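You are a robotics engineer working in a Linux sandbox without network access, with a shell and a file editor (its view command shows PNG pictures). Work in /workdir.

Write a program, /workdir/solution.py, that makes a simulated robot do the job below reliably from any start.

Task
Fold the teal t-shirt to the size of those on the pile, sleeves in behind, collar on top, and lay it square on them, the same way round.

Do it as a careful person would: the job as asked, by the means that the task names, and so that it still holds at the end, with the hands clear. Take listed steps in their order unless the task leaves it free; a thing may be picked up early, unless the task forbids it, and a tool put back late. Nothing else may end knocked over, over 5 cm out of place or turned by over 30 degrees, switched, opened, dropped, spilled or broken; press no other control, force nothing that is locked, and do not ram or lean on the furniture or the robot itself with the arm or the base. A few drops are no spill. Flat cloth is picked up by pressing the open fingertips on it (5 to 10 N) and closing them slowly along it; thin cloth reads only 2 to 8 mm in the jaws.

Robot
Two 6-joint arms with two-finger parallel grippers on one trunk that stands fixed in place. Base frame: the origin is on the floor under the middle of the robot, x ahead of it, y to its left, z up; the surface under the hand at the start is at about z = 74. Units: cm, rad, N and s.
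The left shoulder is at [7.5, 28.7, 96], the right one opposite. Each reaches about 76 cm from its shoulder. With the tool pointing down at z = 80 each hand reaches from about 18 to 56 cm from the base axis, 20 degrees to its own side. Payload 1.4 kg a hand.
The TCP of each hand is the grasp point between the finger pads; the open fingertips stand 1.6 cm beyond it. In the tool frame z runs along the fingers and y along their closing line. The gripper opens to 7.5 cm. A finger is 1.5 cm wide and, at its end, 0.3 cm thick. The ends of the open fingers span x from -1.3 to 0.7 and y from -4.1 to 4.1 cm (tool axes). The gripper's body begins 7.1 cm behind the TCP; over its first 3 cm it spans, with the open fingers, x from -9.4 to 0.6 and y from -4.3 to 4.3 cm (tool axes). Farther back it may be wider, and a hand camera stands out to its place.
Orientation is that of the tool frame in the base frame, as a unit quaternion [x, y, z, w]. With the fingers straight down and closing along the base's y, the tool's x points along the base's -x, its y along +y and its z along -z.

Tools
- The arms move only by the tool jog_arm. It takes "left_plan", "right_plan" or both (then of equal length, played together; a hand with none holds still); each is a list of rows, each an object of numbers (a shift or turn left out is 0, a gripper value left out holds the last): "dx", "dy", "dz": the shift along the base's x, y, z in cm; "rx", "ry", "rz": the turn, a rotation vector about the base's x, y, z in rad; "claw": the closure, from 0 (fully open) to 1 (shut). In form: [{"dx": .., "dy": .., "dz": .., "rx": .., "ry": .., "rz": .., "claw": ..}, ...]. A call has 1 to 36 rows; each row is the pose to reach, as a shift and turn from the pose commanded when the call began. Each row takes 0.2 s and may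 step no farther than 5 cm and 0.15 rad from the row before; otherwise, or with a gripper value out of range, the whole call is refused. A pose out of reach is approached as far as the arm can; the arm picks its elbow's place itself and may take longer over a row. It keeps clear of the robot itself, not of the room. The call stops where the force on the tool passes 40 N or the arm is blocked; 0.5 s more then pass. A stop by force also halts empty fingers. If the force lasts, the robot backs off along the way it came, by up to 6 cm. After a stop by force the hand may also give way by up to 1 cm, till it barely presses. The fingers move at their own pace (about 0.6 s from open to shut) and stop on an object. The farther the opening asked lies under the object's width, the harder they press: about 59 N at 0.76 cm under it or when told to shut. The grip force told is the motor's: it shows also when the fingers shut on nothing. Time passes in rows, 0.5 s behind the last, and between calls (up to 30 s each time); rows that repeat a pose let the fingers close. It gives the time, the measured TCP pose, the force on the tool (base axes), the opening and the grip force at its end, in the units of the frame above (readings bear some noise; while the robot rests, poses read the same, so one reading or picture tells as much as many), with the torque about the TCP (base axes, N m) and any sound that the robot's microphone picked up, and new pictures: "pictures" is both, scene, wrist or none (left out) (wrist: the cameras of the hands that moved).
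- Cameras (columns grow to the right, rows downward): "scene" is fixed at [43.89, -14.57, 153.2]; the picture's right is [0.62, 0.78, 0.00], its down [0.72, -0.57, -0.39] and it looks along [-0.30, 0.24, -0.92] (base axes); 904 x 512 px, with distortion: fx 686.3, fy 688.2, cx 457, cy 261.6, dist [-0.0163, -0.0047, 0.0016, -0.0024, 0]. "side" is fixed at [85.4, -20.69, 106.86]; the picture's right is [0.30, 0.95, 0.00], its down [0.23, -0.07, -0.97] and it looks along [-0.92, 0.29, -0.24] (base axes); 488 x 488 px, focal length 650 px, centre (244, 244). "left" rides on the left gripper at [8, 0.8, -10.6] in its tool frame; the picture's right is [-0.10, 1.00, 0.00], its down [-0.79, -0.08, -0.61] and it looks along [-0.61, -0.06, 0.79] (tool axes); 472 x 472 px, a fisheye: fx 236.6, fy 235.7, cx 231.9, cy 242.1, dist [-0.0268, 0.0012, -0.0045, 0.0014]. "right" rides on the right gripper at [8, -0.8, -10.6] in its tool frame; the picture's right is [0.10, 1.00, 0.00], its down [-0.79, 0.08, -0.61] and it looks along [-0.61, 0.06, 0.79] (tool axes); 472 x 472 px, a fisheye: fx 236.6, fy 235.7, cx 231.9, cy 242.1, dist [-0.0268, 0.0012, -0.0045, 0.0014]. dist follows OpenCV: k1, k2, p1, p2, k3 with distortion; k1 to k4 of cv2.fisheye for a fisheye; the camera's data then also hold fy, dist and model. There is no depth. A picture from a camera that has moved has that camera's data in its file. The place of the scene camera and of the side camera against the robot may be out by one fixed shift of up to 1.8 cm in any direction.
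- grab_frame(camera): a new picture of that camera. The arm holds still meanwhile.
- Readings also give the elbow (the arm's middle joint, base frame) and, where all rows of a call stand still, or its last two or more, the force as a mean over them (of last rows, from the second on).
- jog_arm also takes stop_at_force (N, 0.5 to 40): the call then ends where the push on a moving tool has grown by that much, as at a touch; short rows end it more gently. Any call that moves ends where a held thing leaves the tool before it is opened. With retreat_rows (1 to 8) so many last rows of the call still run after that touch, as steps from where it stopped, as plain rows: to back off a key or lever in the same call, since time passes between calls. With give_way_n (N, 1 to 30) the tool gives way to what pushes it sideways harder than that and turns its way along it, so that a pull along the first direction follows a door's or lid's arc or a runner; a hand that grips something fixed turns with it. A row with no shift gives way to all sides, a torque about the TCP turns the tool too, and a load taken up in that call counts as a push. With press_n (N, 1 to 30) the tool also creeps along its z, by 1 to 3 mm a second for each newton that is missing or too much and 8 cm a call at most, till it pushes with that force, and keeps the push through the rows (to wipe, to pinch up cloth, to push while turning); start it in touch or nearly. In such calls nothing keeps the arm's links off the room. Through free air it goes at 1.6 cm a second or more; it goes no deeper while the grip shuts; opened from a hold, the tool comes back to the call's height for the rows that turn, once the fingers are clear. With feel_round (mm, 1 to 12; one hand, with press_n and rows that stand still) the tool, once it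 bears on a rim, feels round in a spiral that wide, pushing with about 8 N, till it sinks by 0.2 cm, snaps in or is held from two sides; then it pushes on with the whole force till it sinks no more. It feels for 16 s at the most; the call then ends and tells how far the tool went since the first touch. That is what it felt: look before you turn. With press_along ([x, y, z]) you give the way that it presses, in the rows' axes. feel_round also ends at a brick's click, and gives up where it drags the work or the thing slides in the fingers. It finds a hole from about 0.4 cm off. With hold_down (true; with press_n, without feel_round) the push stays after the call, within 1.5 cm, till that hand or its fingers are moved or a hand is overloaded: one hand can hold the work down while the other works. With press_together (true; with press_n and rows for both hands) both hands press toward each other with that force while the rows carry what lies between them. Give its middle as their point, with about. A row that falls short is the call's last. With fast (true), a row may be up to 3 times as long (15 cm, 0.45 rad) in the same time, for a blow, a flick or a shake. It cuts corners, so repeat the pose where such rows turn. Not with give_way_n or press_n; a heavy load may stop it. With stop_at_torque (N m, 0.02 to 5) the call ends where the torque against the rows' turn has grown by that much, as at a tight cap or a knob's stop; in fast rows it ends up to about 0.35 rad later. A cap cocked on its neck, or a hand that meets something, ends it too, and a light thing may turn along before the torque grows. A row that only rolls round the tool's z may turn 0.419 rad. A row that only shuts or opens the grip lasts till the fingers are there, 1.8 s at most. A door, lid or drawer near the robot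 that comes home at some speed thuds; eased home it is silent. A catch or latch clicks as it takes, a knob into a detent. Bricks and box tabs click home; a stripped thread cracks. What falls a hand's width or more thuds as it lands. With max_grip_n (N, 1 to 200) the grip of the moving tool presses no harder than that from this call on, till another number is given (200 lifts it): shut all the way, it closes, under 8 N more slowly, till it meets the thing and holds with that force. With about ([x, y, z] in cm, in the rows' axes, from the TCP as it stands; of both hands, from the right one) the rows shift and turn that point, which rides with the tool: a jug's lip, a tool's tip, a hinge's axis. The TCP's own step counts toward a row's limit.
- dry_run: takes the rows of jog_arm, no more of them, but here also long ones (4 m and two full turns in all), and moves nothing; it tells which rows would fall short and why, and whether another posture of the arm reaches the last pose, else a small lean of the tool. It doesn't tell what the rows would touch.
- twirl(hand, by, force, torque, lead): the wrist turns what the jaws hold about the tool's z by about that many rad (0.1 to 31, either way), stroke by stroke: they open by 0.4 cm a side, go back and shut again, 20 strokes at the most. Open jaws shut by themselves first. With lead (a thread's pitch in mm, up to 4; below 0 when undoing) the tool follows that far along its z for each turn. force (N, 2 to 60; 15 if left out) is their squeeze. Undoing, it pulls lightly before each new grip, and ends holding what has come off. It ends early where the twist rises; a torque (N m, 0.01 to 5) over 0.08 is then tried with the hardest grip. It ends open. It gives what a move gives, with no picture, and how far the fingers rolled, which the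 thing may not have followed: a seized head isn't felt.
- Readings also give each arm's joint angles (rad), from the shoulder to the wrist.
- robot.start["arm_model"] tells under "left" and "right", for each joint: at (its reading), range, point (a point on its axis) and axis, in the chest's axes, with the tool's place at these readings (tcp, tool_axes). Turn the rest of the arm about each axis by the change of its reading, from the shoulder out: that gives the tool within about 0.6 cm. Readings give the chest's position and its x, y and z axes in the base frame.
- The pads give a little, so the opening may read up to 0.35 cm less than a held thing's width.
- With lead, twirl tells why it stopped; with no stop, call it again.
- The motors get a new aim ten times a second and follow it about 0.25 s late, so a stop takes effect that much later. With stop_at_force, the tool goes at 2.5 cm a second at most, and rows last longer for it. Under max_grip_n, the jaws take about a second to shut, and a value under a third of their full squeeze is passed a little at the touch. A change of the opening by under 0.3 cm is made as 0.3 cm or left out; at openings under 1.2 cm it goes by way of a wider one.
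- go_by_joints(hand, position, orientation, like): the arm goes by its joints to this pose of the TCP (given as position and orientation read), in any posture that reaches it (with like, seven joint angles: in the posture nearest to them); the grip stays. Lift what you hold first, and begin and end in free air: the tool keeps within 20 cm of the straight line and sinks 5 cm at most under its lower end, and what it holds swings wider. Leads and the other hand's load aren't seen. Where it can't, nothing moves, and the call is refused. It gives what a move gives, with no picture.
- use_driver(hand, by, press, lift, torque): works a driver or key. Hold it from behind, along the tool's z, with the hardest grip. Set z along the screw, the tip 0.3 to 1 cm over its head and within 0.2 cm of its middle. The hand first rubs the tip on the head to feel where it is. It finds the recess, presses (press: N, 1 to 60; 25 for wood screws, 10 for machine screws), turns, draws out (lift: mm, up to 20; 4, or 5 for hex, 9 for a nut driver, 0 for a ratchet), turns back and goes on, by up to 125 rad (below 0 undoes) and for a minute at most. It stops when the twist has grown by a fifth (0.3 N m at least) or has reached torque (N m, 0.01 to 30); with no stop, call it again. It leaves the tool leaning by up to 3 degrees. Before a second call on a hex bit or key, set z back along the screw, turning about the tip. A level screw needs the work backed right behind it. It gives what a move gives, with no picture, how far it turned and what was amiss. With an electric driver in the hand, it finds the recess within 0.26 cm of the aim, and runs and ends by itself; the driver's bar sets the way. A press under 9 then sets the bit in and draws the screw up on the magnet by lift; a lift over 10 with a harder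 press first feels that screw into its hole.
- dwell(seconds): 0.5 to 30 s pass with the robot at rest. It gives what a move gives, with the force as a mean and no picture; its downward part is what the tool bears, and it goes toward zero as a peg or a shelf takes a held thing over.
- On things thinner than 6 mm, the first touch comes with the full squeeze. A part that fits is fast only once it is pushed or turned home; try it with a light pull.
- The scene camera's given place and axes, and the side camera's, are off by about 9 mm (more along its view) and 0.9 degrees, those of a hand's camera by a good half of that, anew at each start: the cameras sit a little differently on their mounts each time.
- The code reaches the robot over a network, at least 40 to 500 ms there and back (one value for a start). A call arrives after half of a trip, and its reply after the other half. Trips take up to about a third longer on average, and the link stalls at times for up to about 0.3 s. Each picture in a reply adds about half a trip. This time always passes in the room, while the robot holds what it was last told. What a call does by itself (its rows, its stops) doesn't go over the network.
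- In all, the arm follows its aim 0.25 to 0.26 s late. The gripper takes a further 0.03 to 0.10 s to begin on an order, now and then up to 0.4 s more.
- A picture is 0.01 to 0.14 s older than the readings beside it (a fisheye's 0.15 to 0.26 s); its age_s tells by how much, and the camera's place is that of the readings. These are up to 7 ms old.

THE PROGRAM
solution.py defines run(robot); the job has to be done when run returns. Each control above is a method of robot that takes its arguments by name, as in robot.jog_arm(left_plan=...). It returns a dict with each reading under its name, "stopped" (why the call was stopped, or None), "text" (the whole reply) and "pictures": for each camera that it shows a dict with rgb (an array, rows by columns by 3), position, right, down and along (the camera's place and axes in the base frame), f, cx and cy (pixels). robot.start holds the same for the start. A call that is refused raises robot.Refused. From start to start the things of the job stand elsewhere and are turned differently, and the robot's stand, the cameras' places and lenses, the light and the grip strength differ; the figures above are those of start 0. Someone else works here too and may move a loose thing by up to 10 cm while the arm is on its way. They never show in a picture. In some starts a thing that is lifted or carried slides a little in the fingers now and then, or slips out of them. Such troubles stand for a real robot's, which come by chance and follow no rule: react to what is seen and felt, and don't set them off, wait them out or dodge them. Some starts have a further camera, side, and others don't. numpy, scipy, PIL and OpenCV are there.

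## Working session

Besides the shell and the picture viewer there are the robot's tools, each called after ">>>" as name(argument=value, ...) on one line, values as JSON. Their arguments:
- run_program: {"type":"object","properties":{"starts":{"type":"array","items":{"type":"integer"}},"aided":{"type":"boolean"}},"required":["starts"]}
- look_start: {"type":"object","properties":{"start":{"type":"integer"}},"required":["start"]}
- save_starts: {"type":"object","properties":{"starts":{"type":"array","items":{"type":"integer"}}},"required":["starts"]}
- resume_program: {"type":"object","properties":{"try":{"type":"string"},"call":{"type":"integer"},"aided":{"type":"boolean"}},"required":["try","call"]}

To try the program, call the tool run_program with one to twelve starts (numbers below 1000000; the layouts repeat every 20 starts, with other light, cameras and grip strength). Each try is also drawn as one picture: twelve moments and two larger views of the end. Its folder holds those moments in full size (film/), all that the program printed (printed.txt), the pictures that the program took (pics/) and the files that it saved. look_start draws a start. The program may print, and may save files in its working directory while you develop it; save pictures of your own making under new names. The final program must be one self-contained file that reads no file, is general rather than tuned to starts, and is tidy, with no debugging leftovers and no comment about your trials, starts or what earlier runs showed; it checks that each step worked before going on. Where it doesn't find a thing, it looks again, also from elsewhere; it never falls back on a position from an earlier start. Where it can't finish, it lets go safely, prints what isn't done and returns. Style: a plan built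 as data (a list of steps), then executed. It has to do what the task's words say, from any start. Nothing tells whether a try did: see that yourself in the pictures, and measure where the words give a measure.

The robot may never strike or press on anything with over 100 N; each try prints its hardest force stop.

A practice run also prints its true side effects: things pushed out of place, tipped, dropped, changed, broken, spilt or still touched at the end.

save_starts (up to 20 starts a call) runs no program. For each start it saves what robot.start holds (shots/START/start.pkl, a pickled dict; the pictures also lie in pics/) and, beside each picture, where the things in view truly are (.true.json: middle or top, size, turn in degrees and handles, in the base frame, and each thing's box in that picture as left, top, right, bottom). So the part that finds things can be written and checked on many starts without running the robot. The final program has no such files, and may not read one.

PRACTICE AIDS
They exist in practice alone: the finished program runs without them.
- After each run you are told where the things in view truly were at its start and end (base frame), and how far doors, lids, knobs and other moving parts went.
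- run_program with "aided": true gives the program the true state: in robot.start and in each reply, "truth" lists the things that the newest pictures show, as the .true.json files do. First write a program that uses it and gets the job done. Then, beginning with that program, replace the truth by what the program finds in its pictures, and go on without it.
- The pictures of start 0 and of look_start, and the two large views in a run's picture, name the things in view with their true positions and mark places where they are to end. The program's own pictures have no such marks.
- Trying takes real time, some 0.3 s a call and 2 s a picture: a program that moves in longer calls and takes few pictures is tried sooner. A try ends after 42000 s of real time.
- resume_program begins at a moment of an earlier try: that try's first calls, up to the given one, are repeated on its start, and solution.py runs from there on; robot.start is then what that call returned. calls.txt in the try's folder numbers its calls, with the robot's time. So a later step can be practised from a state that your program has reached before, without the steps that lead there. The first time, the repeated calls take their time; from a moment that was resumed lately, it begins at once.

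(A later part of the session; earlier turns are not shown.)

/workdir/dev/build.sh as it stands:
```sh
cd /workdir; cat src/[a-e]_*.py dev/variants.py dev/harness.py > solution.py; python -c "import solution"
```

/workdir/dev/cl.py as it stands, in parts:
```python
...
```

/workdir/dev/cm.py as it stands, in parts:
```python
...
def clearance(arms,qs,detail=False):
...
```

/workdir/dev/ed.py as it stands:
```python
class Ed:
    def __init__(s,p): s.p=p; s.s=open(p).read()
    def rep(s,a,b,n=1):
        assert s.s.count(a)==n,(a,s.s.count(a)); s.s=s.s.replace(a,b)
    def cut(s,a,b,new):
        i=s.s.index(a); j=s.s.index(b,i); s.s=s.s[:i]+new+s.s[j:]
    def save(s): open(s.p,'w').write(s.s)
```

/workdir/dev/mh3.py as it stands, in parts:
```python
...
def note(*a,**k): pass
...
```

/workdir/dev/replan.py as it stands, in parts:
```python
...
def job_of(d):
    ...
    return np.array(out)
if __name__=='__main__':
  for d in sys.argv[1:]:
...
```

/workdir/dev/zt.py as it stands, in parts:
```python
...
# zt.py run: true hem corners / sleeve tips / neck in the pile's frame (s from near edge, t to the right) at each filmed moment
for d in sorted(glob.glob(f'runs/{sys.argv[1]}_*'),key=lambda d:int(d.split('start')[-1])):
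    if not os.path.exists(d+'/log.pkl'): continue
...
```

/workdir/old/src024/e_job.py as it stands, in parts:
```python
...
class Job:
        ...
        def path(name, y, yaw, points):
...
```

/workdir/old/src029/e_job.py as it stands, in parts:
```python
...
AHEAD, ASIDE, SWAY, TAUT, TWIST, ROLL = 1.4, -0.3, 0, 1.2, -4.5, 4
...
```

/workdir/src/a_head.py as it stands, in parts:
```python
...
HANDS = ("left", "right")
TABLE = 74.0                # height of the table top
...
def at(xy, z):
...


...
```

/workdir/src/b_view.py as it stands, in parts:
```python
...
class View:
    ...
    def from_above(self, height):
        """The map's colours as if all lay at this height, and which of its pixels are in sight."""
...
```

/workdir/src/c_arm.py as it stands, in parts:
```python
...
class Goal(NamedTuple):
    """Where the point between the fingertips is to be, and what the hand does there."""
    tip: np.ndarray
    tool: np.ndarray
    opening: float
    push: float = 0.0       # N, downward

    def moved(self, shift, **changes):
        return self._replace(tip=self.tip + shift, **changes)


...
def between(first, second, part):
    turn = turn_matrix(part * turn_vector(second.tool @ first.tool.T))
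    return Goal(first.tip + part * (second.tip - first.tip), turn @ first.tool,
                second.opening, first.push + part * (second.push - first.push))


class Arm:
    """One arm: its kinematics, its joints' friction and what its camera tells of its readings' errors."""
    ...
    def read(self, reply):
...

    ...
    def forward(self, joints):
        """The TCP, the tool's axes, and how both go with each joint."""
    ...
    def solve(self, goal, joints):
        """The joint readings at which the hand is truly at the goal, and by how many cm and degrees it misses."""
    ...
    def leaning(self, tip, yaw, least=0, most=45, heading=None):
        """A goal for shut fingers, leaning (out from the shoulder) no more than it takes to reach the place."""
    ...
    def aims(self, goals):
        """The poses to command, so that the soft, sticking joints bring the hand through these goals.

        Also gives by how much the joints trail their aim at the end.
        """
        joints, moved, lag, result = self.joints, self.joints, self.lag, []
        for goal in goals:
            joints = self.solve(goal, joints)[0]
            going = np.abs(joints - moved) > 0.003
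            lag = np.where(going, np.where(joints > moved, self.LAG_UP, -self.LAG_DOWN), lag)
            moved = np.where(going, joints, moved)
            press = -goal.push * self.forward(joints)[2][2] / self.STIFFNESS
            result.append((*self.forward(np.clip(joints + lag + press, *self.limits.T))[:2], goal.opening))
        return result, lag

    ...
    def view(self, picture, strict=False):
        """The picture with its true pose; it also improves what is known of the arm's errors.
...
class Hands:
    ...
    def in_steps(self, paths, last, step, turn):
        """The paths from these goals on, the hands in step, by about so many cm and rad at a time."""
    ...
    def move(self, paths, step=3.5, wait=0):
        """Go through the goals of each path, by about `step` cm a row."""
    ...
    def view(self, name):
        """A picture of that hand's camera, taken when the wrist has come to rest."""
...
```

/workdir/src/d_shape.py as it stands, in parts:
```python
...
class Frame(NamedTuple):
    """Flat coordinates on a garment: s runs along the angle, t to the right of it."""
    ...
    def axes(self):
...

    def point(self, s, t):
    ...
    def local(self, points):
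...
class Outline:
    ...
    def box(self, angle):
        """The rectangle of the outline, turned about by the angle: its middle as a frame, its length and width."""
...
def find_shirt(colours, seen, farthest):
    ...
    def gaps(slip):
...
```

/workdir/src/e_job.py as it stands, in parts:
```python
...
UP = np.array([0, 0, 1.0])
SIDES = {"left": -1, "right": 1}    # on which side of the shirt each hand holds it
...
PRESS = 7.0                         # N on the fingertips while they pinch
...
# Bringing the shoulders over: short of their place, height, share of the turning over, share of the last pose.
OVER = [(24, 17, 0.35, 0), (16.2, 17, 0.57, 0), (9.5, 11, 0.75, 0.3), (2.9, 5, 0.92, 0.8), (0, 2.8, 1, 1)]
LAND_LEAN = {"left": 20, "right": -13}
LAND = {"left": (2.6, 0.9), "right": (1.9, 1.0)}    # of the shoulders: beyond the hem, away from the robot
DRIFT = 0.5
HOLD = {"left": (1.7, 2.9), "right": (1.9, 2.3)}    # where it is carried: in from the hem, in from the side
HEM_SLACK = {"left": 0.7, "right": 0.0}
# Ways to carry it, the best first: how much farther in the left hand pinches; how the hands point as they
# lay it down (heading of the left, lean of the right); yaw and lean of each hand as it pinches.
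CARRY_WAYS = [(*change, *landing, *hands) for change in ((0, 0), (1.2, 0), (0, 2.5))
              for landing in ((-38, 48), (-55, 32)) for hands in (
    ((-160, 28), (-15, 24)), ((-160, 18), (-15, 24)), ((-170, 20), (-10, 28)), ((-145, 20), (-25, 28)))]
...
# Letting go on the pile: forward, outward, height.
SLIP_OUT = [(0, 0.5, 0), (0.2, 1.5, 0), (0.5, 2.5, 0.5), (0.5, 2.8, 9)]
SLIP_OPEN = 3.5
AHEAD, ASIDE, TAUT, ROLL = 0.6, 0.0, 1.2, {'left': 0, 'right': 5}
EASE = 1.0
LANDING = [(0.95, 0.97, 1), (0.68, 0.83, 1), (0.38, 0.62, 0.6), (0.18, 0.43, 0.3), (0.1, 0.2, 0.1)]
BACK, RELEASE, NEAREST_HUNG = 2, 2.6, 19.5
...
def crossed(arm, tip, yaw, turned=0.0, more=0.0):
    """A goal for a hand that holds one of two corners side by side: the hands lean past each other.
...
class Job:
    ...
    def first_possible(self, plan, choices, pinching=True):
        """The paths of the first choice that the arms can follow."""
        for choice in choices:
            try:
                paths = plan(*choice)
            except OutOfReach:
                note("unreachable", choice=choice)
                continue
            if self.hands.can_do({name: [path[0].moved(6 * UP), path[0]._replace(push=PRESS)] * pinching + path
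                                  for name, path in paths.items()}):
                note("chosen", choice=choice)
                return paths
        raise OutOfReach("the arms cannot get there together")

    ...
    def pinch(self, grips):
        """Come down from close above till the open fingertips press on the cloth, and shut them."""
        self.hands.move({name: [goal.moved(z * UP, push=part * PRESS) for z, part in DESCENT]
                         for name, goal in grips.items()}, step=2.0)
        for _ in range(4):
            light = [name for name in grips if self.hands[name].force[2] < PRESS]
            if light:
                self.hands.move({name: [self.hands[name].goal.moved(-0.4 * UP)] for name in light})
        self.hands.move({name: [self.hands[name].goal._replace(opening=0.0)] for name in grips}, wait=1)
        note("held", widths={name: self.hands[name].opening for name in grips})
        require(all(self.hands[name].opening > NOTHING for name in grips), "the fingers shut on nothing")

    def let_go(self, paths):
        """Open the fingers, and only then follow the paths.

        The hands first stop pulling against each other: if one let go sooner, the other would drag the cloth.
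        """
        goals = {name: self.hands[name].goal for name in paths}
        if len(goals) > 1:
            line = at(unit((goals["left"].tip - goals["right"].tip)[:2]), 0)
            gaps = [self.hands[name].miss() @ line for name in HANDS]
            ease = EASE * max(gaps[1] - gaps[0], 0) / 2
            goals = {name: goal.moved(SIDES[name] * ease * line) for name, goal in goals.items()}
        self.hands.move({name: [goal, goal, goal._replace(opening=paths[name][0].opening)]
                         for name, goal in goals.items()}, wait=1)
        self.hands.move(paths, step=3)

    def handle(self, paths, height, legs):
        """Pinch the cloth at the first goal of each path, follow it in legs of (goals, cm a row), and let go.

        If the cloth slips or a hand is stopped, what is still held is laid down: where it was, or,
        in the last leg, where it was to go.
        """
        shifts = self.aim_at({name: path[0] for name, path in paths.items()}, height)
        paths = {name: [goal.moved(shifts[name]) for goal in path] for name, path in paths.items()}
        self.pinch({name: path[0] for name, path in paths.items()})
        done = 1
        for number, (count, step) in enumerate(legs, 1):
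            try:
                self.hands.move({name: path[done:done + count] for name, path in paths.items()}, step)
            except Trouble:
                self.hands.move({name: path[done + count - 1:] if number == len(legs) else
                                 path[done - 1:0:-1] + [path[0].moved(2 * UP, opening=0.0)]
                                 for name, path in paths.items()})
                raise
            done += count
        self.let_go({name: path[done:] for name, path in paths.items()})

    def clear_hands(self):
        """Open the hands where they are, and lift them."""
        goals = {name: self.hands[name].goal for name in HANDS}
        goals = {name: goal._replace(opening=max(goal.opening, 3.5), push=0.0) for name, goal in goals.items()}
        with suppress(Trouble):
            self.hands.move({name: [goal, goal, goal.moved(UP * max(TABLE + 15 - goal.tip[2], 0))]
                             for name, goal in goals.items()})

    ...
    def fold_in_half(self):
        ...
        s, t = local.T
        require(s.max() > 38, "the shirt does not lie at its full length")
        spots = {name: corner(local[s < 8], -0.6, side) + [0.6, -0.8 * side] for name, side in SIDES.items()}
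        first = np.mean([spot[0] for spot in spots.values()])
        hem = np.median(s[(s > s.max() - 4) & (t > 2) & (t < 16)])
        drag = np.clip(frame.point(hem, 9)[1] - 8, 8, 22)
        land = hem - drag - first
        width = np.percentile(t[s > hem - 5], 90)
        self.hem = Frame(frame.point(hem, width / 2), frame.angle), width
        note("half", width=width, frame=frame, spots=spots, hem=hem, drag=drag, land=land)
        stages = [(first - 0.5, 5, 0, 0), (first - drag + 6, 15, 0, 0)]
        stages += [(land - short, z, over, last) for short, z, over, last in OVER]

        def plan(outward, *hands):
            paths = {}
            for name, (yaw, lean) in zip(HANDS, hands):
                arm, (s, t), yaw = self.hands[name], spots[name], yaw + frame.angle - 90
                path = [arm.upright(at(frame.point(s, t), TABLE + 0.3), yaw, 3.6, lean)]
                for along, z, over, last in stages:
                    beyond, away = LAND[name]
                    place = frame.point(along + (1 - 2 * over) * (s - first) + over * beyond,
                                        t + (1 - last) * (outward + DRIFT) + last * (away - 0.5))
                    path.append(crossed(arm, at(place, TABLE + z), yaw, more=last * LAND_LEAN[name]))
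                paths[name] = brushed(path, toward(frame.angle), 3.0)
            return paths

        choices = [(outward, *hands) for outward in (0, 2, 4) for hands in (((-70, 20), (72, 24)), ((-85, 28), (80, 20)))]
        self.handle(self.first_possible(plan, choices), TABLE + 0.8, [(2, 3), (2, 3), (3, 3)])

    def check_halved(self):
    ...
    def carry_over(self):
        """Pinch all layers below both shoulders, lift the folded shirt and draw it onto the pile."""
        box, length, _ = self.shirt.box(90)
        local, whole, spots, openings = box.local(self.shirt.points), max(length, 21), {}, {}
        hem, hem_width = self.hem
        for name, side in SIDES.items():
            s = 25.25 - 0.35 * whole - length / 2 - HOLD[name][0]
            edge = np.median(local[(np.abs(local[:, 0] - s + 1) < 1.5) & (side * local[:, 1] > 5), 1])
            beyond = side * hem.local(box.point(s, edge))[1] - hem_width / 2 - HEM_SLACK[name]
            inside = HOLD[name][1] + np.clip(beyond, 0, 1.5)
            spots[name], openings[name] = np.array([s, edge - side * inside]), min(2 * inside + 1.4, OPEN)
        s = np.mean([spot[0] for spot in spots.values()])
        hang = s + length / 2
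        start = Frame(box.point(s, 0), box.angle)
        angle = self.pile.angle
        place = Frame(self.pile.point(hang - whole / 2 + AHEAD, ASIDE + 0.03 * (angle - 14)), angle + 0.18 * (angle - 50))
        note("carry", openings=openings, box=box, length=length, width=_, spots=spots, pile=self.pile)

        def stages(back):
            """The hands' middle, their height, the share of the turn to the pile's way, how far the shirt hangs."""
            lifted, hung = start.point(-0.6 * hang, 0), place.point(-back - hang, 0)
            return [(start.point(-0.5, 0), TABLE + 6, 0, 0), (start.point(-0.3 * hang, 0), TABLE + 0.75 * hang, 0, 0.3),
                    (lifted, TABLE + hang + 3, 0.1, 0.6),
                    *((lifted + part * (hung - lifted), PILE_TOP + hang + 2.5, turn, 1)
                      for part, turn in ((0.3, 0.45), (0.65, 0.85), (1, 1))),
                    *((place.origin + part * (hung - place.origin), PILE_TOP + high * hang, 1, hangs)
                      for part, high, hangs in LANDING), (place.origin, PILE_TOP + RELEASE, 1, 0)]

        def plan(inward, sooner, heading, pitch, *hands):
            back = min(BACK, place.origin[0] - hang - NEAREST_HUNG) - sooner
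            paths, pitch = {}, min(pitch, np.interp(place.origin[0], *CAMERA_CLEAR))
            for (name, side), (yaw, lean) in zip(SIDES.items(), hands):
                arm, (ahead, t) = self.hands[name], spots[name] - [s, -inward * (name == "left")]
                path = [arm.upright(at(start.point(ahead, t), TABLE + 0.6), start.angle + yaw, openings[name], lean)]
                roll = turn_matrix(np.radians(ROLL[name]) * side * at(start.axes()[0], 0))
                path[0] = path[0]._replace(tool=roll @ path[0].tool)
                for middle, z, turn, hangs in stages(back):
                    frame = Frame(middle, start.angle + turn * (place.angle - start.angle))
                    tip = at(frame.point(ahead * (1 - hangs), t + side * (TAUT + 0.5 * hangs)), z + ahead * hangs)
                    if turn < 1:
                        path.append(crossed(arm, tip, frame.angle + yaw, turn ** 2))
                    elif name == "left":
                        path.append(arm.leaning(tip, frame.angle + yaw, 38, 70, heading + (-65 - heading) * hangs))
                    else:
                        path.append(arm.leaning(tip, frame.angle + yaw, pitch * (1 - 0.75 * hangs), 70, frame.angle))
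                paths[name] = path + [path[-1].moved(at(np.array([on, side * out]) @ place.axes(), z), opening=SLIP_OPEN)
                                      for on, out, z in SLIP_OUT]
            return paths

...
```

```bash
cd /workdir && cat > /tmp/e.py <<'E'
exec(open('dev/ed.py').read())
e=Ed('src/c_arm.py')
e.rep('''    push: float = 0.0       # N, downward
''','''    force: np.ndarray = np.zeros(3)     # N, that the hand puts on what it touches
''')
e.rep('first.push + part * (second.push - first.push))','first.force + part * (second.force - first.force))')
e.rep('press = -goal.push * self.forward(joints)[2][2] / self.STIFFNESS','press = goal.force @ self.forward(joints)[2] / self.STIFFNESS')
e.save()
e=Ed('src/e_job.py')
e.rep('path[0]._replace(push=PRESS)','path[0]._replace(force=-PRESS * UP)')
e.rep('goal.moved(z * UP, push=part * PRESS)','goal.moved(z * UP, force=-part * PRESS * UP)')
e.rep('opening=max(goal.opening, 3.5), push=0.0)','opening=max(goal.opening, 3.5), force=0 * UP)')
e.rep('''            ease = EASE * max(gaps[1] - gaps[0], 0) / 2
            goals = {name: goal.moved(SIDES[name] * ease * line) for name, goal in goals.items()}
''','''            ease = max(gaps[1] - gaps[0], 0) / 2
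            goals = {name: goal.moved(SIDES[name] * ease * line, force=0 * UP) for name, goal in goals.items()}
''')
e.rep('EASE = 1.0\n','')
e.rep('''    def handle(self, paths, height, legs):
        """Pinch the cloth at the first goal of each path, follow it in legs of (goals, cm a row), and let go.

''','''    def handle(self, paths, height, legs, steer=None):
        """Pinch the cloth at the first goal of each path, follow it in legs of (goals, cm a row), and let go.

        Before the last leg, `steer` may give a shift for the rest of the way.
''')
e.rep('''            try:
                self.hands.move({name: path[done:done + count] for name, path in paths.items()}, step)
''','''            if steer and number == len(legs):
                shift = steer()
                paths = {name: [goal.moved(shift) for goal in path] for name, path in paths.items()}
            try:
                self.hands.move({name: path[done:done + count] for name, path in paths.items()}, step)
''')
e.rep('(9.5, 11, 0.75, 0.3)','(7.5, 10, 0.8, 0.2)')
e.rep("self.hem = Frame(frame.point(hem, width / 2), frame.angle), width","self.hem = Frame(frame.point(hem - drag, width / 2), frame.angle), width")
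e.rep('''TABLE + 0.8, [(2, 3), (2, 3), (3, 3)])
''','''TABLE + 0.8, [(2, 3), (3, 3), (2, 3)], self.follow_hem)

    def follow_hem(self):
        """Look how far the hem has drifted sideways while it was drawn along. Gives the shoulders' shift for that."""
        hem, width = self.hem
        shirt = find_shirt(*self.hands.view("left").from_above(TABLE + 0.5), self.room[1])
        s, t = hem.local(shirt.edge if shirt else np.zeros((0, 2))).T
        drifts = t[(s > -6.5) & (s < -2.5) & (np.abs(t + width / 2) < 3.5)] + width / 2
        drift = np.median(drifts) if len(drifts) > 7 else 0.0
        self.hem = Frame(hem.point(0, drift), hem.angle), width
        note("drift", drift=drift, count=len(drifts), end=s.max(initial=-99), hem=self.hem[0])
        return at(FOLLOW * (drift - DRIFT) * hem.axes()[1], 0)
''')
e.rep('DRIFT = 0.5\n','DRIFT, FOLLOW = 0.0, 0.7\n')
e.rep('(outward + DRIFT)','(outward + 0.5)')
e.rep('''HOLD = {"left": (1.7, 2.9), "right": (1.9, 2.3)}    # where it is carried: in from the hem, in from the side
HEM_SLACK = {"left": 0.7, "right": 0.0}
''','''HOLD = {"left": (1.7, 2.4), "right": (1.9, 2.3)}    # where it is carried: in from the hem's end and its side
''')
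e.rep('''            beyond = side * hem.local(box.point(s, edge))[1] - hem_width / 2 - HEM_SLACK[name]
            inside = HOLD[name][1] + np.clip(beyond, 0, 1.5)
''','''            beyond = side * hem.local(box.point(s, edge))[1] - hem_width / 2
            inside = np.clip(HOLD[name][1] + beyond, 2.2, 4.4)
''')
e.rep('''                    tip = at(frame.point(ahead * (1 - hangs), t + side * (TAUT + 0.5 * hangs)), z + ahead * hangs)
                    if turn < 1:
                        path.append(crossed(arm, tip, frame.angle + yaw, turn ** 2))
                    elif name == "left":
                        path.append(arm.leaning(tip, frame.angle + yaw, 38, 70, heading + (-65 - heading) * hangs))
                    else:
                        path.append(arm.leaning(tip, frame.angle + yaw, pitch * (1 - 0.75 * hangs), 70, frame.angle))
                paths[name] = path + [path[-1].moved(at(np.array([on, side * out]) @ place.axes(), z), opening=SLIP_OPEN)
                                      for on, out, z in SLIP_OUT]
''','''                    tip = at(frame.point(ahead * (1 - hangs), t - side * GATHERED), z + ahead * hangs)
                    if turn < 1:
                        goal = crossed(arm, tip, frame.angle + yaw, turn ** 2)
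                    elif name == "left":
                        goal = arm.leaning(tip, frame.angle + yaw, 38, 70, heading + (-65 - heading) * hangs)
                    else:
                        goal = arm.leaning(tip, frame.angle + yaw, pitch * (1 - 0.75 * hangs), 70, frame.angle)
                    path.append(goal._replace(force=at(side * TENSION * frame.axes()[1], 0)))
                paths[name] = path + [goal.moved(at(np.array([on, side * out]) @ place.axes(), z), opening=SLIP_OPEN)
                                      for on, out, z in SLIP_OUT]
''')
e.rep("AHEAD, ASIDE, TAUT, ROLL = 0.6, 0.0, 1.2, {'left': 0, 'right': 5}","AHEAD, ASIDE, ROLL = 0.3, -0.3, {'left': 0, 'right': 5}\nGATHERED, TENSION, TWIST = 0.75, 4.5, 0.18")
e.rep("angle + 0.18 * (angle - 50))","angle + TWIST * (angle - 14) - 2)")
e.rep("SLIP_OUT = [(0, 0.5, 0), (0.2, 1.5, 0), (0.5, 2.5, 0.5), (0.5, 2.8, 9)]","SLIP_OUT = [(0.6, 2.2, 0), (0.9, 3.2, 0), (1.2, 4.2, 0.5), (1.2, 4.5, 9)]")
e.save()
E
python /tmp/e.py; cat > dev/variants.py <<'E'
V = dict(film=())
VARIANTS = [{}, dict(TENSION=2.0, GATHERED=0.9)]

E
sh dev/build.sh; cat dev/fake.py | head -60; python dev/fake.py 5517 1500 | tail -30
```

```text
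# kinematic stand-in: canned flat shapes, no physics; only to catch coding errors
import sys,pickle,os,copy; sys.path.insert(0,'/workdir'); import numpy as np, cv2
import solution as S; sys.path.insert(0,'/workdir/dev'); import cm
from scipy.spatial.transform import Rotation
num=int(sys.argv[1]); start=pickle.load(open(f'/workdir/shots/4/start.pkl','rb'))
d=f'/tmp/fake_start{num}'; os.makedirs(d,exist_ok=True); os.chdir(d); open('log.txt','w')
def poly(P): return np.int32([[(x+20)*4,(y+100)*4] for x,y in P])
F=S.Frame(np.array([35.,-14]),90); PF=S.Frame(np.array([28.,-32]),10)
def fr(P,F=F): return [F.point(*p) for p in P]
STATES=[[(33.5,19),(42,18),(47,16.5),(44.5,5),(49,2),(51,7),(56.5,7),(52,-5),(44,-15),(36,-22),(32,-22),(30.5,-19)],
 fr([(-1.5,-5.2),(0,0),(-1.5,5.2),(2.1,13.4),(8,26),(15.5,21.5),(16,16.7),(41.1,16.5),(41.1,-9),(0.7,-9.3)]),
 fr([(-1.5,-5.2),(0,0),(-1.5,5.2),(0.7,9.4),(41.1,9),(41.1,-9),(0.7,-9.3)]),
 fr([(25,-5.2),(23.5,0),(25,5.2),(23,9.4),(3,9),(3,-9),(23,-9.3)]),
 fr([(0,-9),(0,9),(21,9),(23,5),(22,0),(23,-5),(21,-9)],PF),
 fr([(0,-9),(0,9),(21,9),(23,5),(22,0),(23,-5),(21,-9)],S.Frame(PF.point(2,1),4)),
 fr([(0,-9),(0,9),(21,9),(23,5),(22,0),(23,-5),(21,-9)],PF)]
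class Fake:
    class Refused(Exception): pass
    def __init__(s):
        s.start=copy.deepcopy(start); s.arms={h:S.Arm(h,start) for h in S.HANDS}; s.t=0; s.state=0
        s.cmd={h:(a.tcp,a.tool) for h,a in s.arms.items()}
        s.cam={h:start['pictures'][h] for h in S.HANDS}
        s.rel={h:((np.array(c['position'])-s.cmd[h][0])@s.cmd[h][1],np.array([c[n] for n in('right','down','along')])@s.cmd[h][1]) for h,c in s.cam.items()}
        s.start['pictures']={h:s.pic(h) for h in S.HANDS}
    def pic(s,h):
        a=s.arms[h]; c=dict(s.cam[h]); c['position']=a.tcp+a.tool@s.rel[h][0]; c['right'],c['down'],c['along']=s.rel[h][1]@a.tool.T
        m=np.zeros((800,600,3),np.uint8); m[:]=(120,70,30); m[160:640,160:480]=(200,180,150)
        cv2.fillPoly(m,[poly(fr([(0,-9),(0,9),(21.5,9),(21.5,-9)],PF))],(230,175,30)); cv2.circle(m,tuple(map(int,poly([PF.point(8,0)])[0])),15,(240,130,70),-1)
        cv2.fillPoly(m,[poly(STATES[min(s.state,6)])],(40,140,125))
        if s.state==3: cv2.circle(m,tuple(map(int,poly([F.point(12.5+3*(s.t<70),0)])[0])),14,(240,130,70),-1)
        v=S.View.__new__(S.View); v.focal=np.array([c['f'],c['fy']]); v.centre=np.array([c['cx'],c['cy']]); v.dist=np.array(c['dist']); v.axes=np.array([c['right'],c['down'],c['along']])
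        r=v.rays(np.stack(np.meshgrid(np.arange(472.),np.arange(472.)),-1)); k=(75-c['position'][2])/np.minimum(r[...,2],-1e-3)
        c['rgb']=cv2.remap(m,np.float32((c['position'][0]+k*r[...,0]+20)*4),np.float32((c['position'][1]+k*r[...,1]+100)*4),1); return c
    def reply(s):
        r=dict(truth=[],time_s=round(s.t,1),stopped=None,text='',pictures={})
        for h,a in s.arms.items():
            r.update({h+'_position':a.tcp.round(2).tolist(),h+'_orientation':Rotation.from_matrix(a.tool).as_quat(),h+'_grip_width':a.opening,h+'_joint angles':np.insert(a.joints,2,0),h+'_wrist_force':[0,0,9],h+'_grasp_force':0})
        return r
    def grab_frame(s,camera): s.t+=0.3; r=s.reply(); r['pictures']={camera:s.pic(camera)} if camera in S.HANDS else {}; return r
    def dwell(s,seconds): return s.reply()
    def dry_run(s,**kw): return dict(text='')
    def jog_arm(s,**kw):
        opened=False; Q={h:[a.joints] for h,a in s.arms.items()}
        for h,a in s.arms.items():
            if h+'_plan' not in kw: continue
            assert 1<=len(kw[h+'_plan'])<=36
            p0,R0=s.cmd[h]; lp,lR=p0,R0
            for row in kw[h+'_plan']:
                p=p0+[row['dx'],row['dy'],row['dz']]; R=S.turn_matrix([row['rx'],row['ry'],row['rz']])@R0
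                assert np.linalg.norm(p-lp)<=5 and np.linalg.norm(S.turn_vector(R@lR.T))<=0.15; lp,lR=p,R
                q,miss,_=a.solve(S.Goal(p+S.TIP*R[:,2],R,0),a.joints)
                if miss>1.5: print('unreachable',h,p,miss)
                e=q-a.joints; a.joints=np.where(e>a.LAG_UP,q-a.LAG_UP,np.where(e<-a.LAG_DOWN,q+a.LAG_DOWN,a.joints))
                tip,tool=a.truly(a.joints)[:2]
                if tip[2]<74.2: a.joints=a.solve(S.Goal(S.at(tip,74.2),tool,0),a.joints)[0]
                Q[h].append(q); w=max(0.3,7.5*(1-row['claw'])); opened|=a.opening<0.5 and w>0.5 and h=='right'; a.opening=w
            s.cmd[h]=(p,R); a.tcp,a.tool=a.forward(a.joints)[:2]; n=len(kw[h+'_plan'])
        c=[cm.clearance(s.arms,{h:q[min(i,len(q)-1)] for h,q in Q.items()}) for i in range(n+1)]; c=np.array([(a,min(b.values())) for a,b in c])
        if c.min()<1.5: print('tight',S._stack(),c.min(0).round(1),c.argmin(0),n)
        s.state+=opened; s.t+=0.2*n+0.8
The shirt lies folded on the pile.
}
69 jog_arm square_shoulders/move/jog t=119.8 real=9 stop=None | r n=6 p=[45.39, -25.32, 86.2] F=[0, 0, 9] w=4.0 g=0
  # miss {'right': [-0.02, -0.0, 0.0]}
70 jog_arm square_shoulders/pinch/move/jog t=122.4 real=9 stop=None | r n=9 p=[45.0, -25.35, 78.43] F=[0, 0, 9] w=4.0 g=0
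  # miss {'right': [-0.42, -0.04, -1.67]}
71 jog_arm square_shoulders/pinch/move/jog t=123.6 real=9 stop=None | r n=2 p=[45.05, -25.35, 78.47] F=[0, 0, 9] w=0.3 g=0
  # miss {'right': [-0.37, -0.03, -1.63]}
  # held {'widths': {'right': 0.3}}
72 jog_arm square_shoulders/move/jog t=126.0 real=10 stop=None | r n=8 p=[45.01, -22.77, 80.8] F=[0, 0, 9] w=0.3 g=0
  # miss {'right': [-0.01, 0.01, 0.0]}
73 jog_arm square_shoulders/let_go/move/jog t=127.6 real=10 stop=None | r n=4 p=[45.01, -22.77, 80.8] F=[0, 0, 9] w=4.0 g=0
  # miss {'right': [-0.01, 0.01, 0.0]}
74 jog_arm square_shoulders/let_go/move/jog t=129.2 real=10 stop=None | r n=4 p=[45.04, -22.77, 87.2] F=[0, 0, 9] w=4.0 g=0
  # miss {'right': [0.02, 0.02, -0.0]}
75 jog_arm square_shoulders/look_on_pile/look_at_shirt/survey/move/jog t=131.4 real=10 stop=None | l n=7 p=[32.99, 36.11, 94.6] F=[0, 0, 9] w=7.5 g=0 | r n=7 p=[32.81, -30.05, 101.58] F=[0, 0, 9] w=7.5 g=0
  # miss {'left': [0.04, 0.01, -0.0], 'right': [0.23, -0.0, 0.01]}
76 grab_frame square_shoulders/look_on_pile/look_at_shirt/survey/view t=131.7 real=10 stop=None
  # placed {'beneath': [[0.99, 0.01], -2.0], 'overhang': [[0.25, -0.98], [-1.8, -0.87]], 'ways': [[2.5, -0.27], [1.72, 1.55]]}
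```

```bash
cd /workdir && cat > dev/rp2.py <<'E'
src=open('dev/replan.py').read().split("if __name__")[0]; exec(src)
def rep2(j,paths):
    fine=j.hands.in_steps(paths,{n:g[0] for n,g in paths.items()},6.5,0.4); q={h:j.hands[h].ahead for h in HANDS}; out=[]
    for gl,gr in zip(fine['left'],fine['right']):
        q={h:j.hands[h].solve(g,q[h])[0] for h,g in zip(HANDS,(gl,gr))}
        c={h:q[h]+g.force@j.hands[h].forward(q[h])[2]/Arm.STIFFNESS for h,g in zip(HANDS,(gl,gr))}
        D,body,_=cm.clearance(j.hands.arms,c,True); D2,body2,_=cm.clearance(j.hands.arms,q,True); out.append((D,D2,body['left'],body['right'],body2['right']))
    return np.array(out)
for d in sorted(glob.glob(f'runs/{sys.argv[1]}_*')):
    j=job_of(d); txt=d[-4:]
    for v in eval(sys.argv[2]):
        globals().update(v); res=[]
        def can(paths): res.append(rep2(j,paths)); return True
        j.hands.can_do=can; j.handle=lambda *a:None; tried=[]
        def note(tag,**k): tag in('chosen',) and tried.append(CARRY_WAYS.index(k['choice']))
        try: j.carry_over(); txt+=f' | way {tried} cmd,true,bodyL,bodyR,trueR {res[0].min(0)} at {res[0].argmin(0)[:2]}/{len(res[0])}'
        except OutOfReach as x: txt+=' | '+str(x)
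    print(txt)
E
python dev/rp2.py 033 "[dict(TENSION=4.5,GATHERED=0.75),dict(TENSION=2.0,GATHERED=0.9)]"; python dev/cl.py 033 | tail -14
```

```text
5367 | way [0] cmd,true,bodyL,bodyR,trueR [1.  0.1 0.8 4.3 4.4] at [14 14]/25 | way [0] cmd,true,bodyL,bodyR,trueR [0.4 0.  0.5 4.3 4.4] at [14 14]/25
5387 | way [0] cmd,true,bodyL,bodyR,trueR [ 0.6 -0.5  0.4  4.8  4.7] at [14 14]/25 | way [0] cmd,true,bodyL,bodyR,trueR [-0.1 -0.5  0.2  4.7  4.7] at [14 14]/25
5408 | way [0] cmd,true,bodyL,bodyR,trueR [4.9 4.5 5.2 8.2 7.7] at [2 3]/24 | way [0] cmd,true,bodyL,bodyR,trueR [4.9 4.3 5.2 7.8 7.6] at [2 3]/24
5436 | way [0] cmd,true,bodyL,bodyR,trueR [3.  2.1 4.4 3.7 3.3] at [0 3]/25 | way [0] cmd,true,bodyL,bodyR,trueR [2.9 1.9 4.4 3.4 3.3] at [3 3]/25
5446 | way [0] cmd,true,bodyL,bodyR,trueR [ 2.6  2.2  6.3 14.4 13.4] at [2 3]/25 | way [0] cmd,true,bodyL,bodyR,trueR [ 2.6  1.9  6.9 13.8 13.3] at [2 3]/25
5461 | way [0] cmd,true,bodyL,bodyR,trueR [4.3 4.2 4.9 2.3 2.4] at [2 3]/24 | way [0] cmd,true,bodyL,bodyR,trueR [4.3 3.9 5.2 2.3 2.4] at [2 3]/24
5485 | way [0] cmd,true,bodyL,bodyR,trueR [3.9 3.4 5.4 3.  3.3] at [0 3]/24 | way [0] cmd,true,bodyL,bodyR,trueR [3.9 3.1 6.5 3.1 3.3] at [0 3]/24
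5517 | way [0] cmd,true,bodyL,bodyR,trueR [1.  0.4 1.6 8.4 7.6] at [14 14]/26 | way [0] cmd,true,bodyL,bodyR,trueR [0.7 0.4 1.4 7.9 7.5] at [14 14]/26
5522 | way [0] cmd,true,bodyL,bodyR,trueR [ 3.2  3.   5.2 11.4 10.6] at [2 3]/26 | way [0] cmd,true,bodyL,bodyR,trueR [ 3.2  2.7  5.  10.9 10.5] at [2 3]/26
5549 | way [0] cmd,true,bodyL,bodyR,trueR [ 2.   1.2  7.4 15.4 15.3] at [0 3]/25 | way [0] cmd,true,bodyL,bodyR,trueR [ 2.   0.9  8.  15.4 15.2] at [0 3]/25
5572 | way [0] cmd,true,bodyL,bodyR,trueR [3.3 2.4 4.3 7.3 6.5] at [0 3]/25 | way [0] cmd,true,bodyL,bodyR,trueR [3.  2.3 4.3 6.7 6.4] at [3 3]/25
5599 | way [0] cmd,true,bodyL,bodyR,trueR [ 2.9  2.4  5.5 13.7 12.7] at [2 3]/25 | way [0] cmd,true,bodyL,bodyR,trueR [ 2.9  2.1  6.1 13.1 12.7] at [2 3]/25
033 5436 [ 36. -28.] 5 7.1(4,3) b15.7 | 5.9(4,0) b4.8 | 8.1(4,4) b7.2 | 7.4(4,4) b5.6 0
033 5446 [ 43. -28.] 20 4.4(4,4) b15.7 | 5.5(4,4) b12.9 | 5.3(4,4) b13.6 | 5.2(4,4) b13.8 0
033 5461 [ 35. -27.] 4 6.4(4,4) b15.8 | 7.3(4,4) b5.2 | 6.8(4,4) b6.4 | 6.4(4,4) b4.5 0
033 5485 [ 36. -28.] -3 7.1(4,4) b15.8 | 8.4(4,4) b5.9 | 7.8(4,4) b7.5 | 5.6(4,4) b4.8 0
033 5517 [ 37. -30.] 13 6.6(4,4) b15.7 | 1.6(4,0) b8.2 | 6.2(4,4) b9.9 | 6.1(4,4) b7.4 0
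033 5522 [ 40. -28.] 15 7.3(4,4) b15.7 | 5.9(4,0) b10.6 | 8.6(4,4) b11.2 | 8.4(4,4) b10.6 0
033 5549 [ 44. -27.] 22 4.4(4,4) b15.9 | 6.9(4,0) b13.0 | 7.3(4,4) b14.5 | 7.2(4,4) b15.8 0
033 5572 [ 39. -29.] 12 6.1(4,3) b15.7 | 6.2(4,0) b7.4 | 8.2(4,4) b9.6 | 7.4(4,4) b7.8 0
033 5599 [ 41. -28.] 20 6.4(4,3) b15.7 | 3.8(4,0) b11.8 | 8.0(4,4) b12.2 | 7.9(4,4) b13.1 0
[[  0.2   0.   84.2  15.2  60.    2.9   0. ]
 [ -4.9  -0.1 110.    0.1   0.   30.    0.1]
 [  5.2  29.7  96.1   1.2   0.    0.5   5.4]
 [  5.4 -28.   94.3   1.3   2.1   5.9   2.4]
 [  7.5   0.6  91.7   2.3   0.8   1.3   0.1]]
```

```bash
cd /workdir && sed -i 's/PILE_TOP + hang + 2.5, turn, 1)/PILE_TOP + hang + 3.2, turn, 1)/' src/e_job.py && sh dev/build.sh && python dev/rp2.py 033 "[dict(TENSION=4.5,GATHERED=0.75)]" | head -3; python dev/fake.py 5517 10 | tail -5
```

```text
5367 | way [0] cmd,true,bodyL,bodyR,trueR [1.  0.1 0.8 4.3 4.4] at [14 14]/25
5387 | way [0] cmd,true,bodyL,bodyR,trueR [ 0.6 -0.5  0.4  4.8  4.7] at [14 14]/25
5408 | way [0] cmd,true,bodyL,bodyR,trueR [4.9 4.5 5.2 8.2 7.7] at [2 3]/24
The shirt lies folded on the pile.
, 1.55]]}
```

>>> run_program(starts=[5607,5627,5643,5660,5682,5704,5729,5750,5771,5793,5814,5838], aided=true)

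```text
start 5607: the program ran to its end; ended at 156 s after 86 calls; force stops 1, the hardest at 40 N; side effects: none; picture: runs/034_start5607/film.png
truly, at the start (base frame, cm): teal t-shirt middle [30.7, -2.2, 75.2], its own corners (two of the hem, then the upper outer ends) [[36.2, 15.5, 75.1], [32.0, 12.2, 74.2], [44.5, 3.9, 74.9], [33.3, -11.6, 74.6]], the middle of its top edge [34.0, -19.6, 74.2], 47% lying open; folded yellow t-shirt middle [32.5, -40.8, 77.1], turned -71.0 degrees; folded white t-shirt middle [32.3, -40.3, 75.0], turned -74.0 degrees; checked napkin middle [68.9, -0.5, 75.3], its own corners [[83.1, 14.2, 74.0], [57.3, 17.0, 74.0], [58.0, -17.0, 74.0], [74.2, -18.6, 74.0]], 65% lying open
truly, at the end (base frame, cm): teal t-shirt middle [31.7, -40.1, 79.8], its own corners (two of the hem, then the upper outer ends) [[34.7, -33.6, 79.4], [36.8, -42.7, 79.0], [35.3, -45.9, 80.7], [34.1, -38.9, 78.7]], the middle of its top edge [39.8, -36.5, 78.3], 26% lying open; folded yellow t-shirt middle [32.5, -39.7, 77.1], turned -76.0 degrees; folded white t-shirt middle [32.3, -39.2, 75.0], turned -76.0 degrees; bread basket middle [69.0, 34.0, 76.0], turned 90.0 degrees
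While trying to slide the pile back to its place: a move was stopped: stopped in row 18 (right hand): the force on the tool passed its limit at 40 N (the readings are from after the stop); the commanded pose is now the measured one.
The shirt lies folded on the pile.

start 5627: the program ran to its end; ended at 148 s after 77 calls; force stops 0; side effects: none; picture: runs/034_start5627/film.png
truly, at the start (base frame, cm): teal t-shirt middle [30.7, -2.2, 75.2], its own corners (two of the hem, then the upper outer ends) [[36.2, 15.5, 75.1], [32.0, 12.2, 74.2], [44.5, 3.9, 74.9], [33.3, -11.6, 74.6]], the middle of its top edge [34.0, -19.6, 74.2], 47% lying open; folded yellow t-shirt middle [32.5, -40.8, 77.1], turned -71.0 degrees; folded white t-shirt middle [32.3, -40.3, 75.0], turned -74.0 degrees; bread basket middle [69.0, 34.0, 76.0], turned 90.0 degrees; checked napkin middle [68.9, -0.5, 75.3], its own corners [[83.1, 14.2, 74.0], [57.3, 17.0, 74.0], [58.0, -17.0, 74.0], [74.2, -18.6, 74.0]], 65% lying open
truly, at the end (base frame, cm): teal t-shirt middle [32.8, -40.3, 79.9], its own corners (two of the hem, then the upper outer ends) [[36.1, -34.2, 79.3], [37.0, -40.7, 79.0], [37.8, -44.9, 80.1], [34.9, -39.9, 80.0]], the middle of its top edge [43.6, -37.3, 78.3], 26% lying open; folded yellow t-shirt middle [32.8, -39.2, 77.1], turned -74.0 degrees; folded white t-shirt middle [32.6, -39.0, 75.0], turned -74.0 degrees; bread basket middle [69.0, 34.0, 76.0], turned 90.0 degrees
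The shirt lies folded on the pile.

start 5643: the program ran to its end; ended at 212 s after 97 calls; force stops 0; side effects: none; picture: runs/034_start5643/film.png
truly, at the start (base frame, cm): teal t-shirt middle [42.8, 2.5, 75.2], its own corners (two of the hem, then the upper outer ends) [[45.0, 20.9, 75.1], [41.5, 16.9, 74.2], [55.3, 11.0, 74.8], [47.0, -6.3, 74.6]], the middle of its top edge [49.2, -14.0, 74.2], 46% lying open; folded yellow t-shirt middle [48.0, -37.9, 77.1], turned -122.0 degrees; folded white t-shirt middle [47.8, -37.1, 75.0], turned -124.0 degrees
truly, at the end (base frame, cm): teal t-shirt middle [47.9, -35.4, 79.1], its own corners (two of the hem, then the upper outer ends) [[52.4, -32.9, 79.4], [48.5, -42.7, 78.9], [50.4, -34.8, 78.7], [51.7, -34.0, 78.3]], the middle of its top edge [61.2, -38.9, 77.1], 33% lying open; folded yellow t-shirt middle [48.3, -37.4, 77.1], turned -111.0 degrees; folded white t-shirt middle [47.8, -36.0, 75.0], turned -121.0 degrees; wooden cruet stand middle [73.6, -34.0, 75.3], turned 90.0 degrees
Not done: square the shoulders (the shirt has not the pile's size).

start 5660: the program ran to its end; ended at 146 s after 69 calls; force stops 0; side effects: none; picture: runs/034_start5660/film.png
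truly, at the start (base frame, cm): teal t-shirt middle [39.4, 2.7, 75.2], its own corners (two of the hem, then the upper outer ends) [[42.2, 21.0, 75.1], [38.6, 17.2, 74.2], [52.2, 10.7, 74.9], [43.3, -6.2, 74.6]], the middle of its top edge [45.2, -14.0, 74.2], 47% lying open; folded yellow t-shirt middle [45.3, -38.8, 77.1], turned -102.0 degrees; folded white t-shirt middle [45.1, -38.8, 75.0], turned -104.0 degrees
truly, at the end (base frame, cm): teal t-shirt middle [44.5, -37.6, 79.4], its own corners (two of the hem, then the upper outer ends) [[51.0, -33.4, 79.3], [49.2, -43.6, 79.1], [49.6, -34.8, 78.8], [46.6, -39.0, 79.1]], the middle of its top edge [56.6, -39.7, 78.3], 31% lying open; folded yellow t-shirt middle [45.4, -37.4, 77.1], turned -104.0 degrees; folded white t-shirt middle [45.2, -37.8, 75.0], turned -103.0 degrees; wooden cruet stand middle [73.6, -34.0, 75.3], turned 90.0 degrees
Not done: square the shoulders (the shirt has not the pile's size).

start 5682: the program ran to its end; ended at 157 s after 69 calls; force stops 0; side effects: none; picture: runs/034_start5682/film.png
truly, at the start (base frame, cm): teal t-shirt middle [46.5, -1.5, 75.2], its own corners (two of the hem, then the upper outer ends) [[50.9, 16.5, 75.1], [46.9, 13.0, 74.2], [59.9, 5.4, 74.8], [49.7, -10.7, 74.6]], the middle of its top edge [50.9, -18.7, 74.2], 47% lying open; folded yellow t-shirt middle [42.2, -40.6, 77.1], turned -84.0 degrees; folded white t-shirt middle [42.2, -39.9, 75.0], turned -87.0 degrees
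truly, at the end (base frame, cm): teal t-shirt middle [41.2, -40.1, 79.5], its own corners (two of the hem, then the upper outer ends) [[47.8, -34.9, 78.9], [47.2, -45.0, 79.1], [44.7, -39.1, 79.1], [41.6, -36.0, 79.2]], the middle of its top edge [53.5, -38.6, 78.3], 32% lying open; folded yellow t-shirt middle [42.1, -39.8, 77.1], turned -89.0 degrees; folded white t-shirt middle [42.3, -39.2, 75.0], turned -87.0 degrees
Not done: square the shoulders (the shirt has not the pile's size).

start 5704: the program ran to its end; ended at 171 s after 70 calls; force stops 0; side effects: none; picture: runs/034_start5704/film.png
truly, at the start (base frame, cm): teal t-shirt middle [39.6, -1.8, 75.2], its own corners (two of the hem, then the upper outer ends) [[47.1, 15.1, 75.1], [42.6, 12.4, 74.2], [54.1, 2.6, 74.8], [41.0, -11.5, 74.6]], the middle of its top edge [40.8, -19.5, 74.2], 47% lying open; folded yellow t-shirt middle [38.6, -40.8, 77.1], turned -78.0 degrees; folded white t-shirt middle [38.5, -39.9, 75.0], turned -80.0 degrees
truly, at the end (base frame, cm): teal t-shirt middle [37.6, -40.6, 79.5], its own corners (two of the hem, then the upper outer ends) [[42.9, -35.1, 79.1], [42.9, -43.4, 79.3], [42.9, -34.9, 79.4], [39.9, -41.8, 79.9]], the middle of its top edge [49.8, -39.0, 78.3], 30% lying open; folded yellow t-shirt middle [38.7, -40.2, 77.1], turned -84.0 degrees; folded white t-shirt middle [38.8, -39.8, 75.0], turned -85.0 degrees
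The shirt lies folded on the pile.

start 5729: the program ran to its end; ended at 145 s after 69 calls; force stops 0; side effects: none; picture: runs/034_start5729/film.png
truly, at the start (base frame, cm): teal t-shirt middle [42.6, 7.1, 75.2], its own corners (two of the hem, then the upper outer ends) [[46.1, 25.3, 75.1], [42.3, 21.6, 74.2], [55.7, 14.7, 74.8], [46.2, -2.0, 74.6]], the middle of its top edge [47.8, -9.9, 74.2], 47% lying open; folded yellow t-shirt middle [47.8, -35.4, 77.1], turned -77.0 degrees; folded white t-shirt middle [47.7, -34.5, 75.0], turned -79.0 degrees
truly, at the end (base frame, cm): teal t-shirt middle [47.1, -34.4, 79.5], its own corners (two of the hem, then the upper outer ends) [[51.9, -28.2, 78.9], [54.1, -37.1, 79.1], [50.6, -31.2, 78.7], [47.5, -32.5, 79.3]], the middle of its top edge [58.9, -31.5, 78.0], 31% lying open; folded yellow t-shirt middle [47.4, -34.5, 77.1], turned -80.0 degrees; folded white t-shirt middle [47.3, -33.8, 75.0], turned -79.0 degrees; wooden cruet stand middle [73.6, -29.0, 75.3], turned 90.0 degrees
Not done: square the shoulders (the shirt has not the pile's size).

start 5750: the program ran to its end; ended at 166 s after 77 calls; force stops 0; side effects: none; picture: runs/034_start5750/film.png
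truly, at the start (base frame, cm): teal t-shirt middle [33.3, 0.1, 75.2], its own corners (two of the hem, then the upper outer ends) [[39.2, 17.7, 75.1], [34.9, 14.5, 74.2], [47.3, 5.9, 74.8], [35.7, -9.4, 74.6]], the middle of its top edge [36.2, -17.4, 74.2], 48% lying open; folded yellow t-shirt middle [45.3, -40.6, 77.1], turned -74.0 degrees; folded white t-shirt middle [45.2, -39.9, 75.0], turned -76.0 degrees
truly, at the end (base frame, cm): teal t-shirt middle [44.4, -39.4, 79.5], its own corners (two of the hem, then the upper outer ends) [[47.8, -32.2, 79.3], [50.7, -42.0, 79.1], [47.0, -36.2, 78.7], [48.4, -38.2, 79.2]], the middle of its top edge [56.2, -35.2, 77.4], 31% lying open; folded yellow t-shirt middle [44.6, -39.1, 77.1], turned -75.0 degrees; folded white t-shirt middle [44.5, -38.8, 75.0], turned -76.0 degrees; wooden cruet stand middle [73.6, -39.0, 75.3], turned 90.0 degrees
Not done: square the shoulders (the shirt has not the pile's size).

start 5771: the program ran to its end; ended at 168 s after 74 calls; force stops 0; side effects: none; picture: runs/034_start5771/film.png
truly, at the start (base frame, cm): teal t-shirt middle [36.6, -11.9, 75.2], its own corners (two of the hem, then the upper outer ends) [[40.3, 6.3, 75.1], [36.5, 2.6, 74.2], [49.8, -4.5, 74.9], [40.1, -21.0, 74.6]], the middle of its top edge [41.6, -28.9, 74.2], 47% lying open; folded yellow t-shirt middle [50.4, -49.9, 77.1], turned -87.0 degrees; folded white t-shirt middle [50.5, -49.5, 75.0], turned -89.0 degrees
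truly, at the end (base frame, cm): teal t-shirt middle [49.3, -49.3, 79.7], its own corners (two of the hem, then the upper outer ends) [[52.9, -43.7, 79.5], [54.1, -50.9, 79.1], [53.2, -42.8, 79.8], [51.2, -50.0, 79.5]], the middle of its top edge [61.3, -47.5, 78.3], 28% lying open; folded yellow t-shirt middle [50.1, -48.2, 77.1], turned -84.0 degrees; folded white t-shirt middle [50.4, -47.8, 75.0], turned -85.0 degrees
The shirt lies folded on the pile.

start 5793: the program ran to its end; ended at 182 s after 80 calls; force stops 0; side effects: none; picture: runs/034_start5793/film.png
truly, at the start (base frame, cm): teal t-shirt middle [47.9, -3.9, 75.2], its own corners (two of the hem, then the upper outer ends) [[57.4, 12.0, 75.1], [52.6, 9.8, 74.2], [62.8, -1.2, 74.9], [48.2, -13.7, 74.6]], the middle of its top edge [47.0, -21.6, 74.2], 47% lying open; folded yellow t-shirt middle [45.6, -40.3, 77.1], turned -91.0 degrees; folded white t-shirt middle [45.4, -40.1, 75.0], turned -93.0 degrees
truly, at the end (base frame, cm): teal t-shirt middle [45.3, -39.4, 79.6], its own corners (two of the hem, then the upper outer ends) [[49.4, -35.6, 79.1], [50.7, -43.0, 79.1], [50.8, -34.7, 78.7], [48.2, -42.2, 80.3]], the middle of its top edge [55.8, -44.3, 78.3], 27% lying open; folded yellow t-shirt middle [46.0, -39.3, 77.1], turned -96.0 degrees; folded white t-shirt middle [45.9, -39.7, 75.0], turned -96.0 degrees
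The shirt lies folded on the pile.

start 5814: the program ran to its end; ended at 168 s after 77 calls; force stops 0; side effects: none; picture: runs/034_start5814/film.png
truly, at the start (base frame, cm): teal t-shirt middle [31.9, 2.0, 75.2], its own corners (two of the hem, then the upper outer ends) [[37.0, 19.8, 75.1], [33.0, 16.5, 74.2], [45.6, 8.4, 74.8], [34.6, -7.4, 74.6]], the middle of its top edge [35.5, -15.3, 74.2], 47% lying open; folded yellow t-shirt middle [42.6, -34.2, 77.1], turned -68.0 degrees; folded white t-shirt middle [42.4, -33.8, 75.0], turned -71.0 degrees
truly, at the end (base frame, cm): teal t-shirt middle [41.4, -33.9, 79.5], its own corners (two of the hem, then the upper outer ends) [[44.5, -27.7, 79.1], [47.3, -35.4, 79.1], [46.8, -31.6, 78.6], [44.7, -34.3, 79.9]], the middle of its top edge [52.0, -29.3, 78.3], 29% lying open; folded yellow t-shirt middle [42.2, -33.2, 77.1], turned -71.0 degrees; folded white t-shirt middle [42.2, -33.2, 75.0], turned -71.0 degrees; wooden cruet stand middle [68.6, -29.0, 75.3], turned 90.0 degrees
The shirt lies folded on the pile.

start 5838: the program ran to its end; ended at 162 s after 70 calls; force stops 0; side effects: none; picture: runs/034_start5838/film.png
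truly, at the start (base frame, cm): teal t-shirt middle [46.9, 3.5, 75.2], its own corners (two of the hem, then the upper outer ends) [[50.9, 21.6, 75.1], [47.0, 18.0, 74.2], [60.2, 10.7, 74.8], [50.2, -5.7, 74.6]], the middle of its top edge [51.7, -13.6, 74.2], 47% lying open; folded yellow t-shirt middle [41.9, -34.5, 77.1], turned -84.0 degrees; folded white t-shirt middle [41.9, -33.8, 75.0], turned -86.0 degrees
truly, at the end (base frame, cm): teal t-shirt middle [40.0, -33.3, 79.6], its own corners (two of the hem, then the upper outer ends) [[44.3, -28.0, 79.2], [44.7, -35.9, 79.0], [44.9, -28.4, 78.9], [42.9, -34.1, 79.2]], the middle of its top edge [52.3, -30.5, 78.3], 29% lying open; folded yellow t-shirt middle [41.3, -33.3, 77.1], turned -86.0 degrees; folded white t-shirt middle [41.3, -33.0, 75.0], turned -86.0 degrees
The shirt lies folded on the pile.
```

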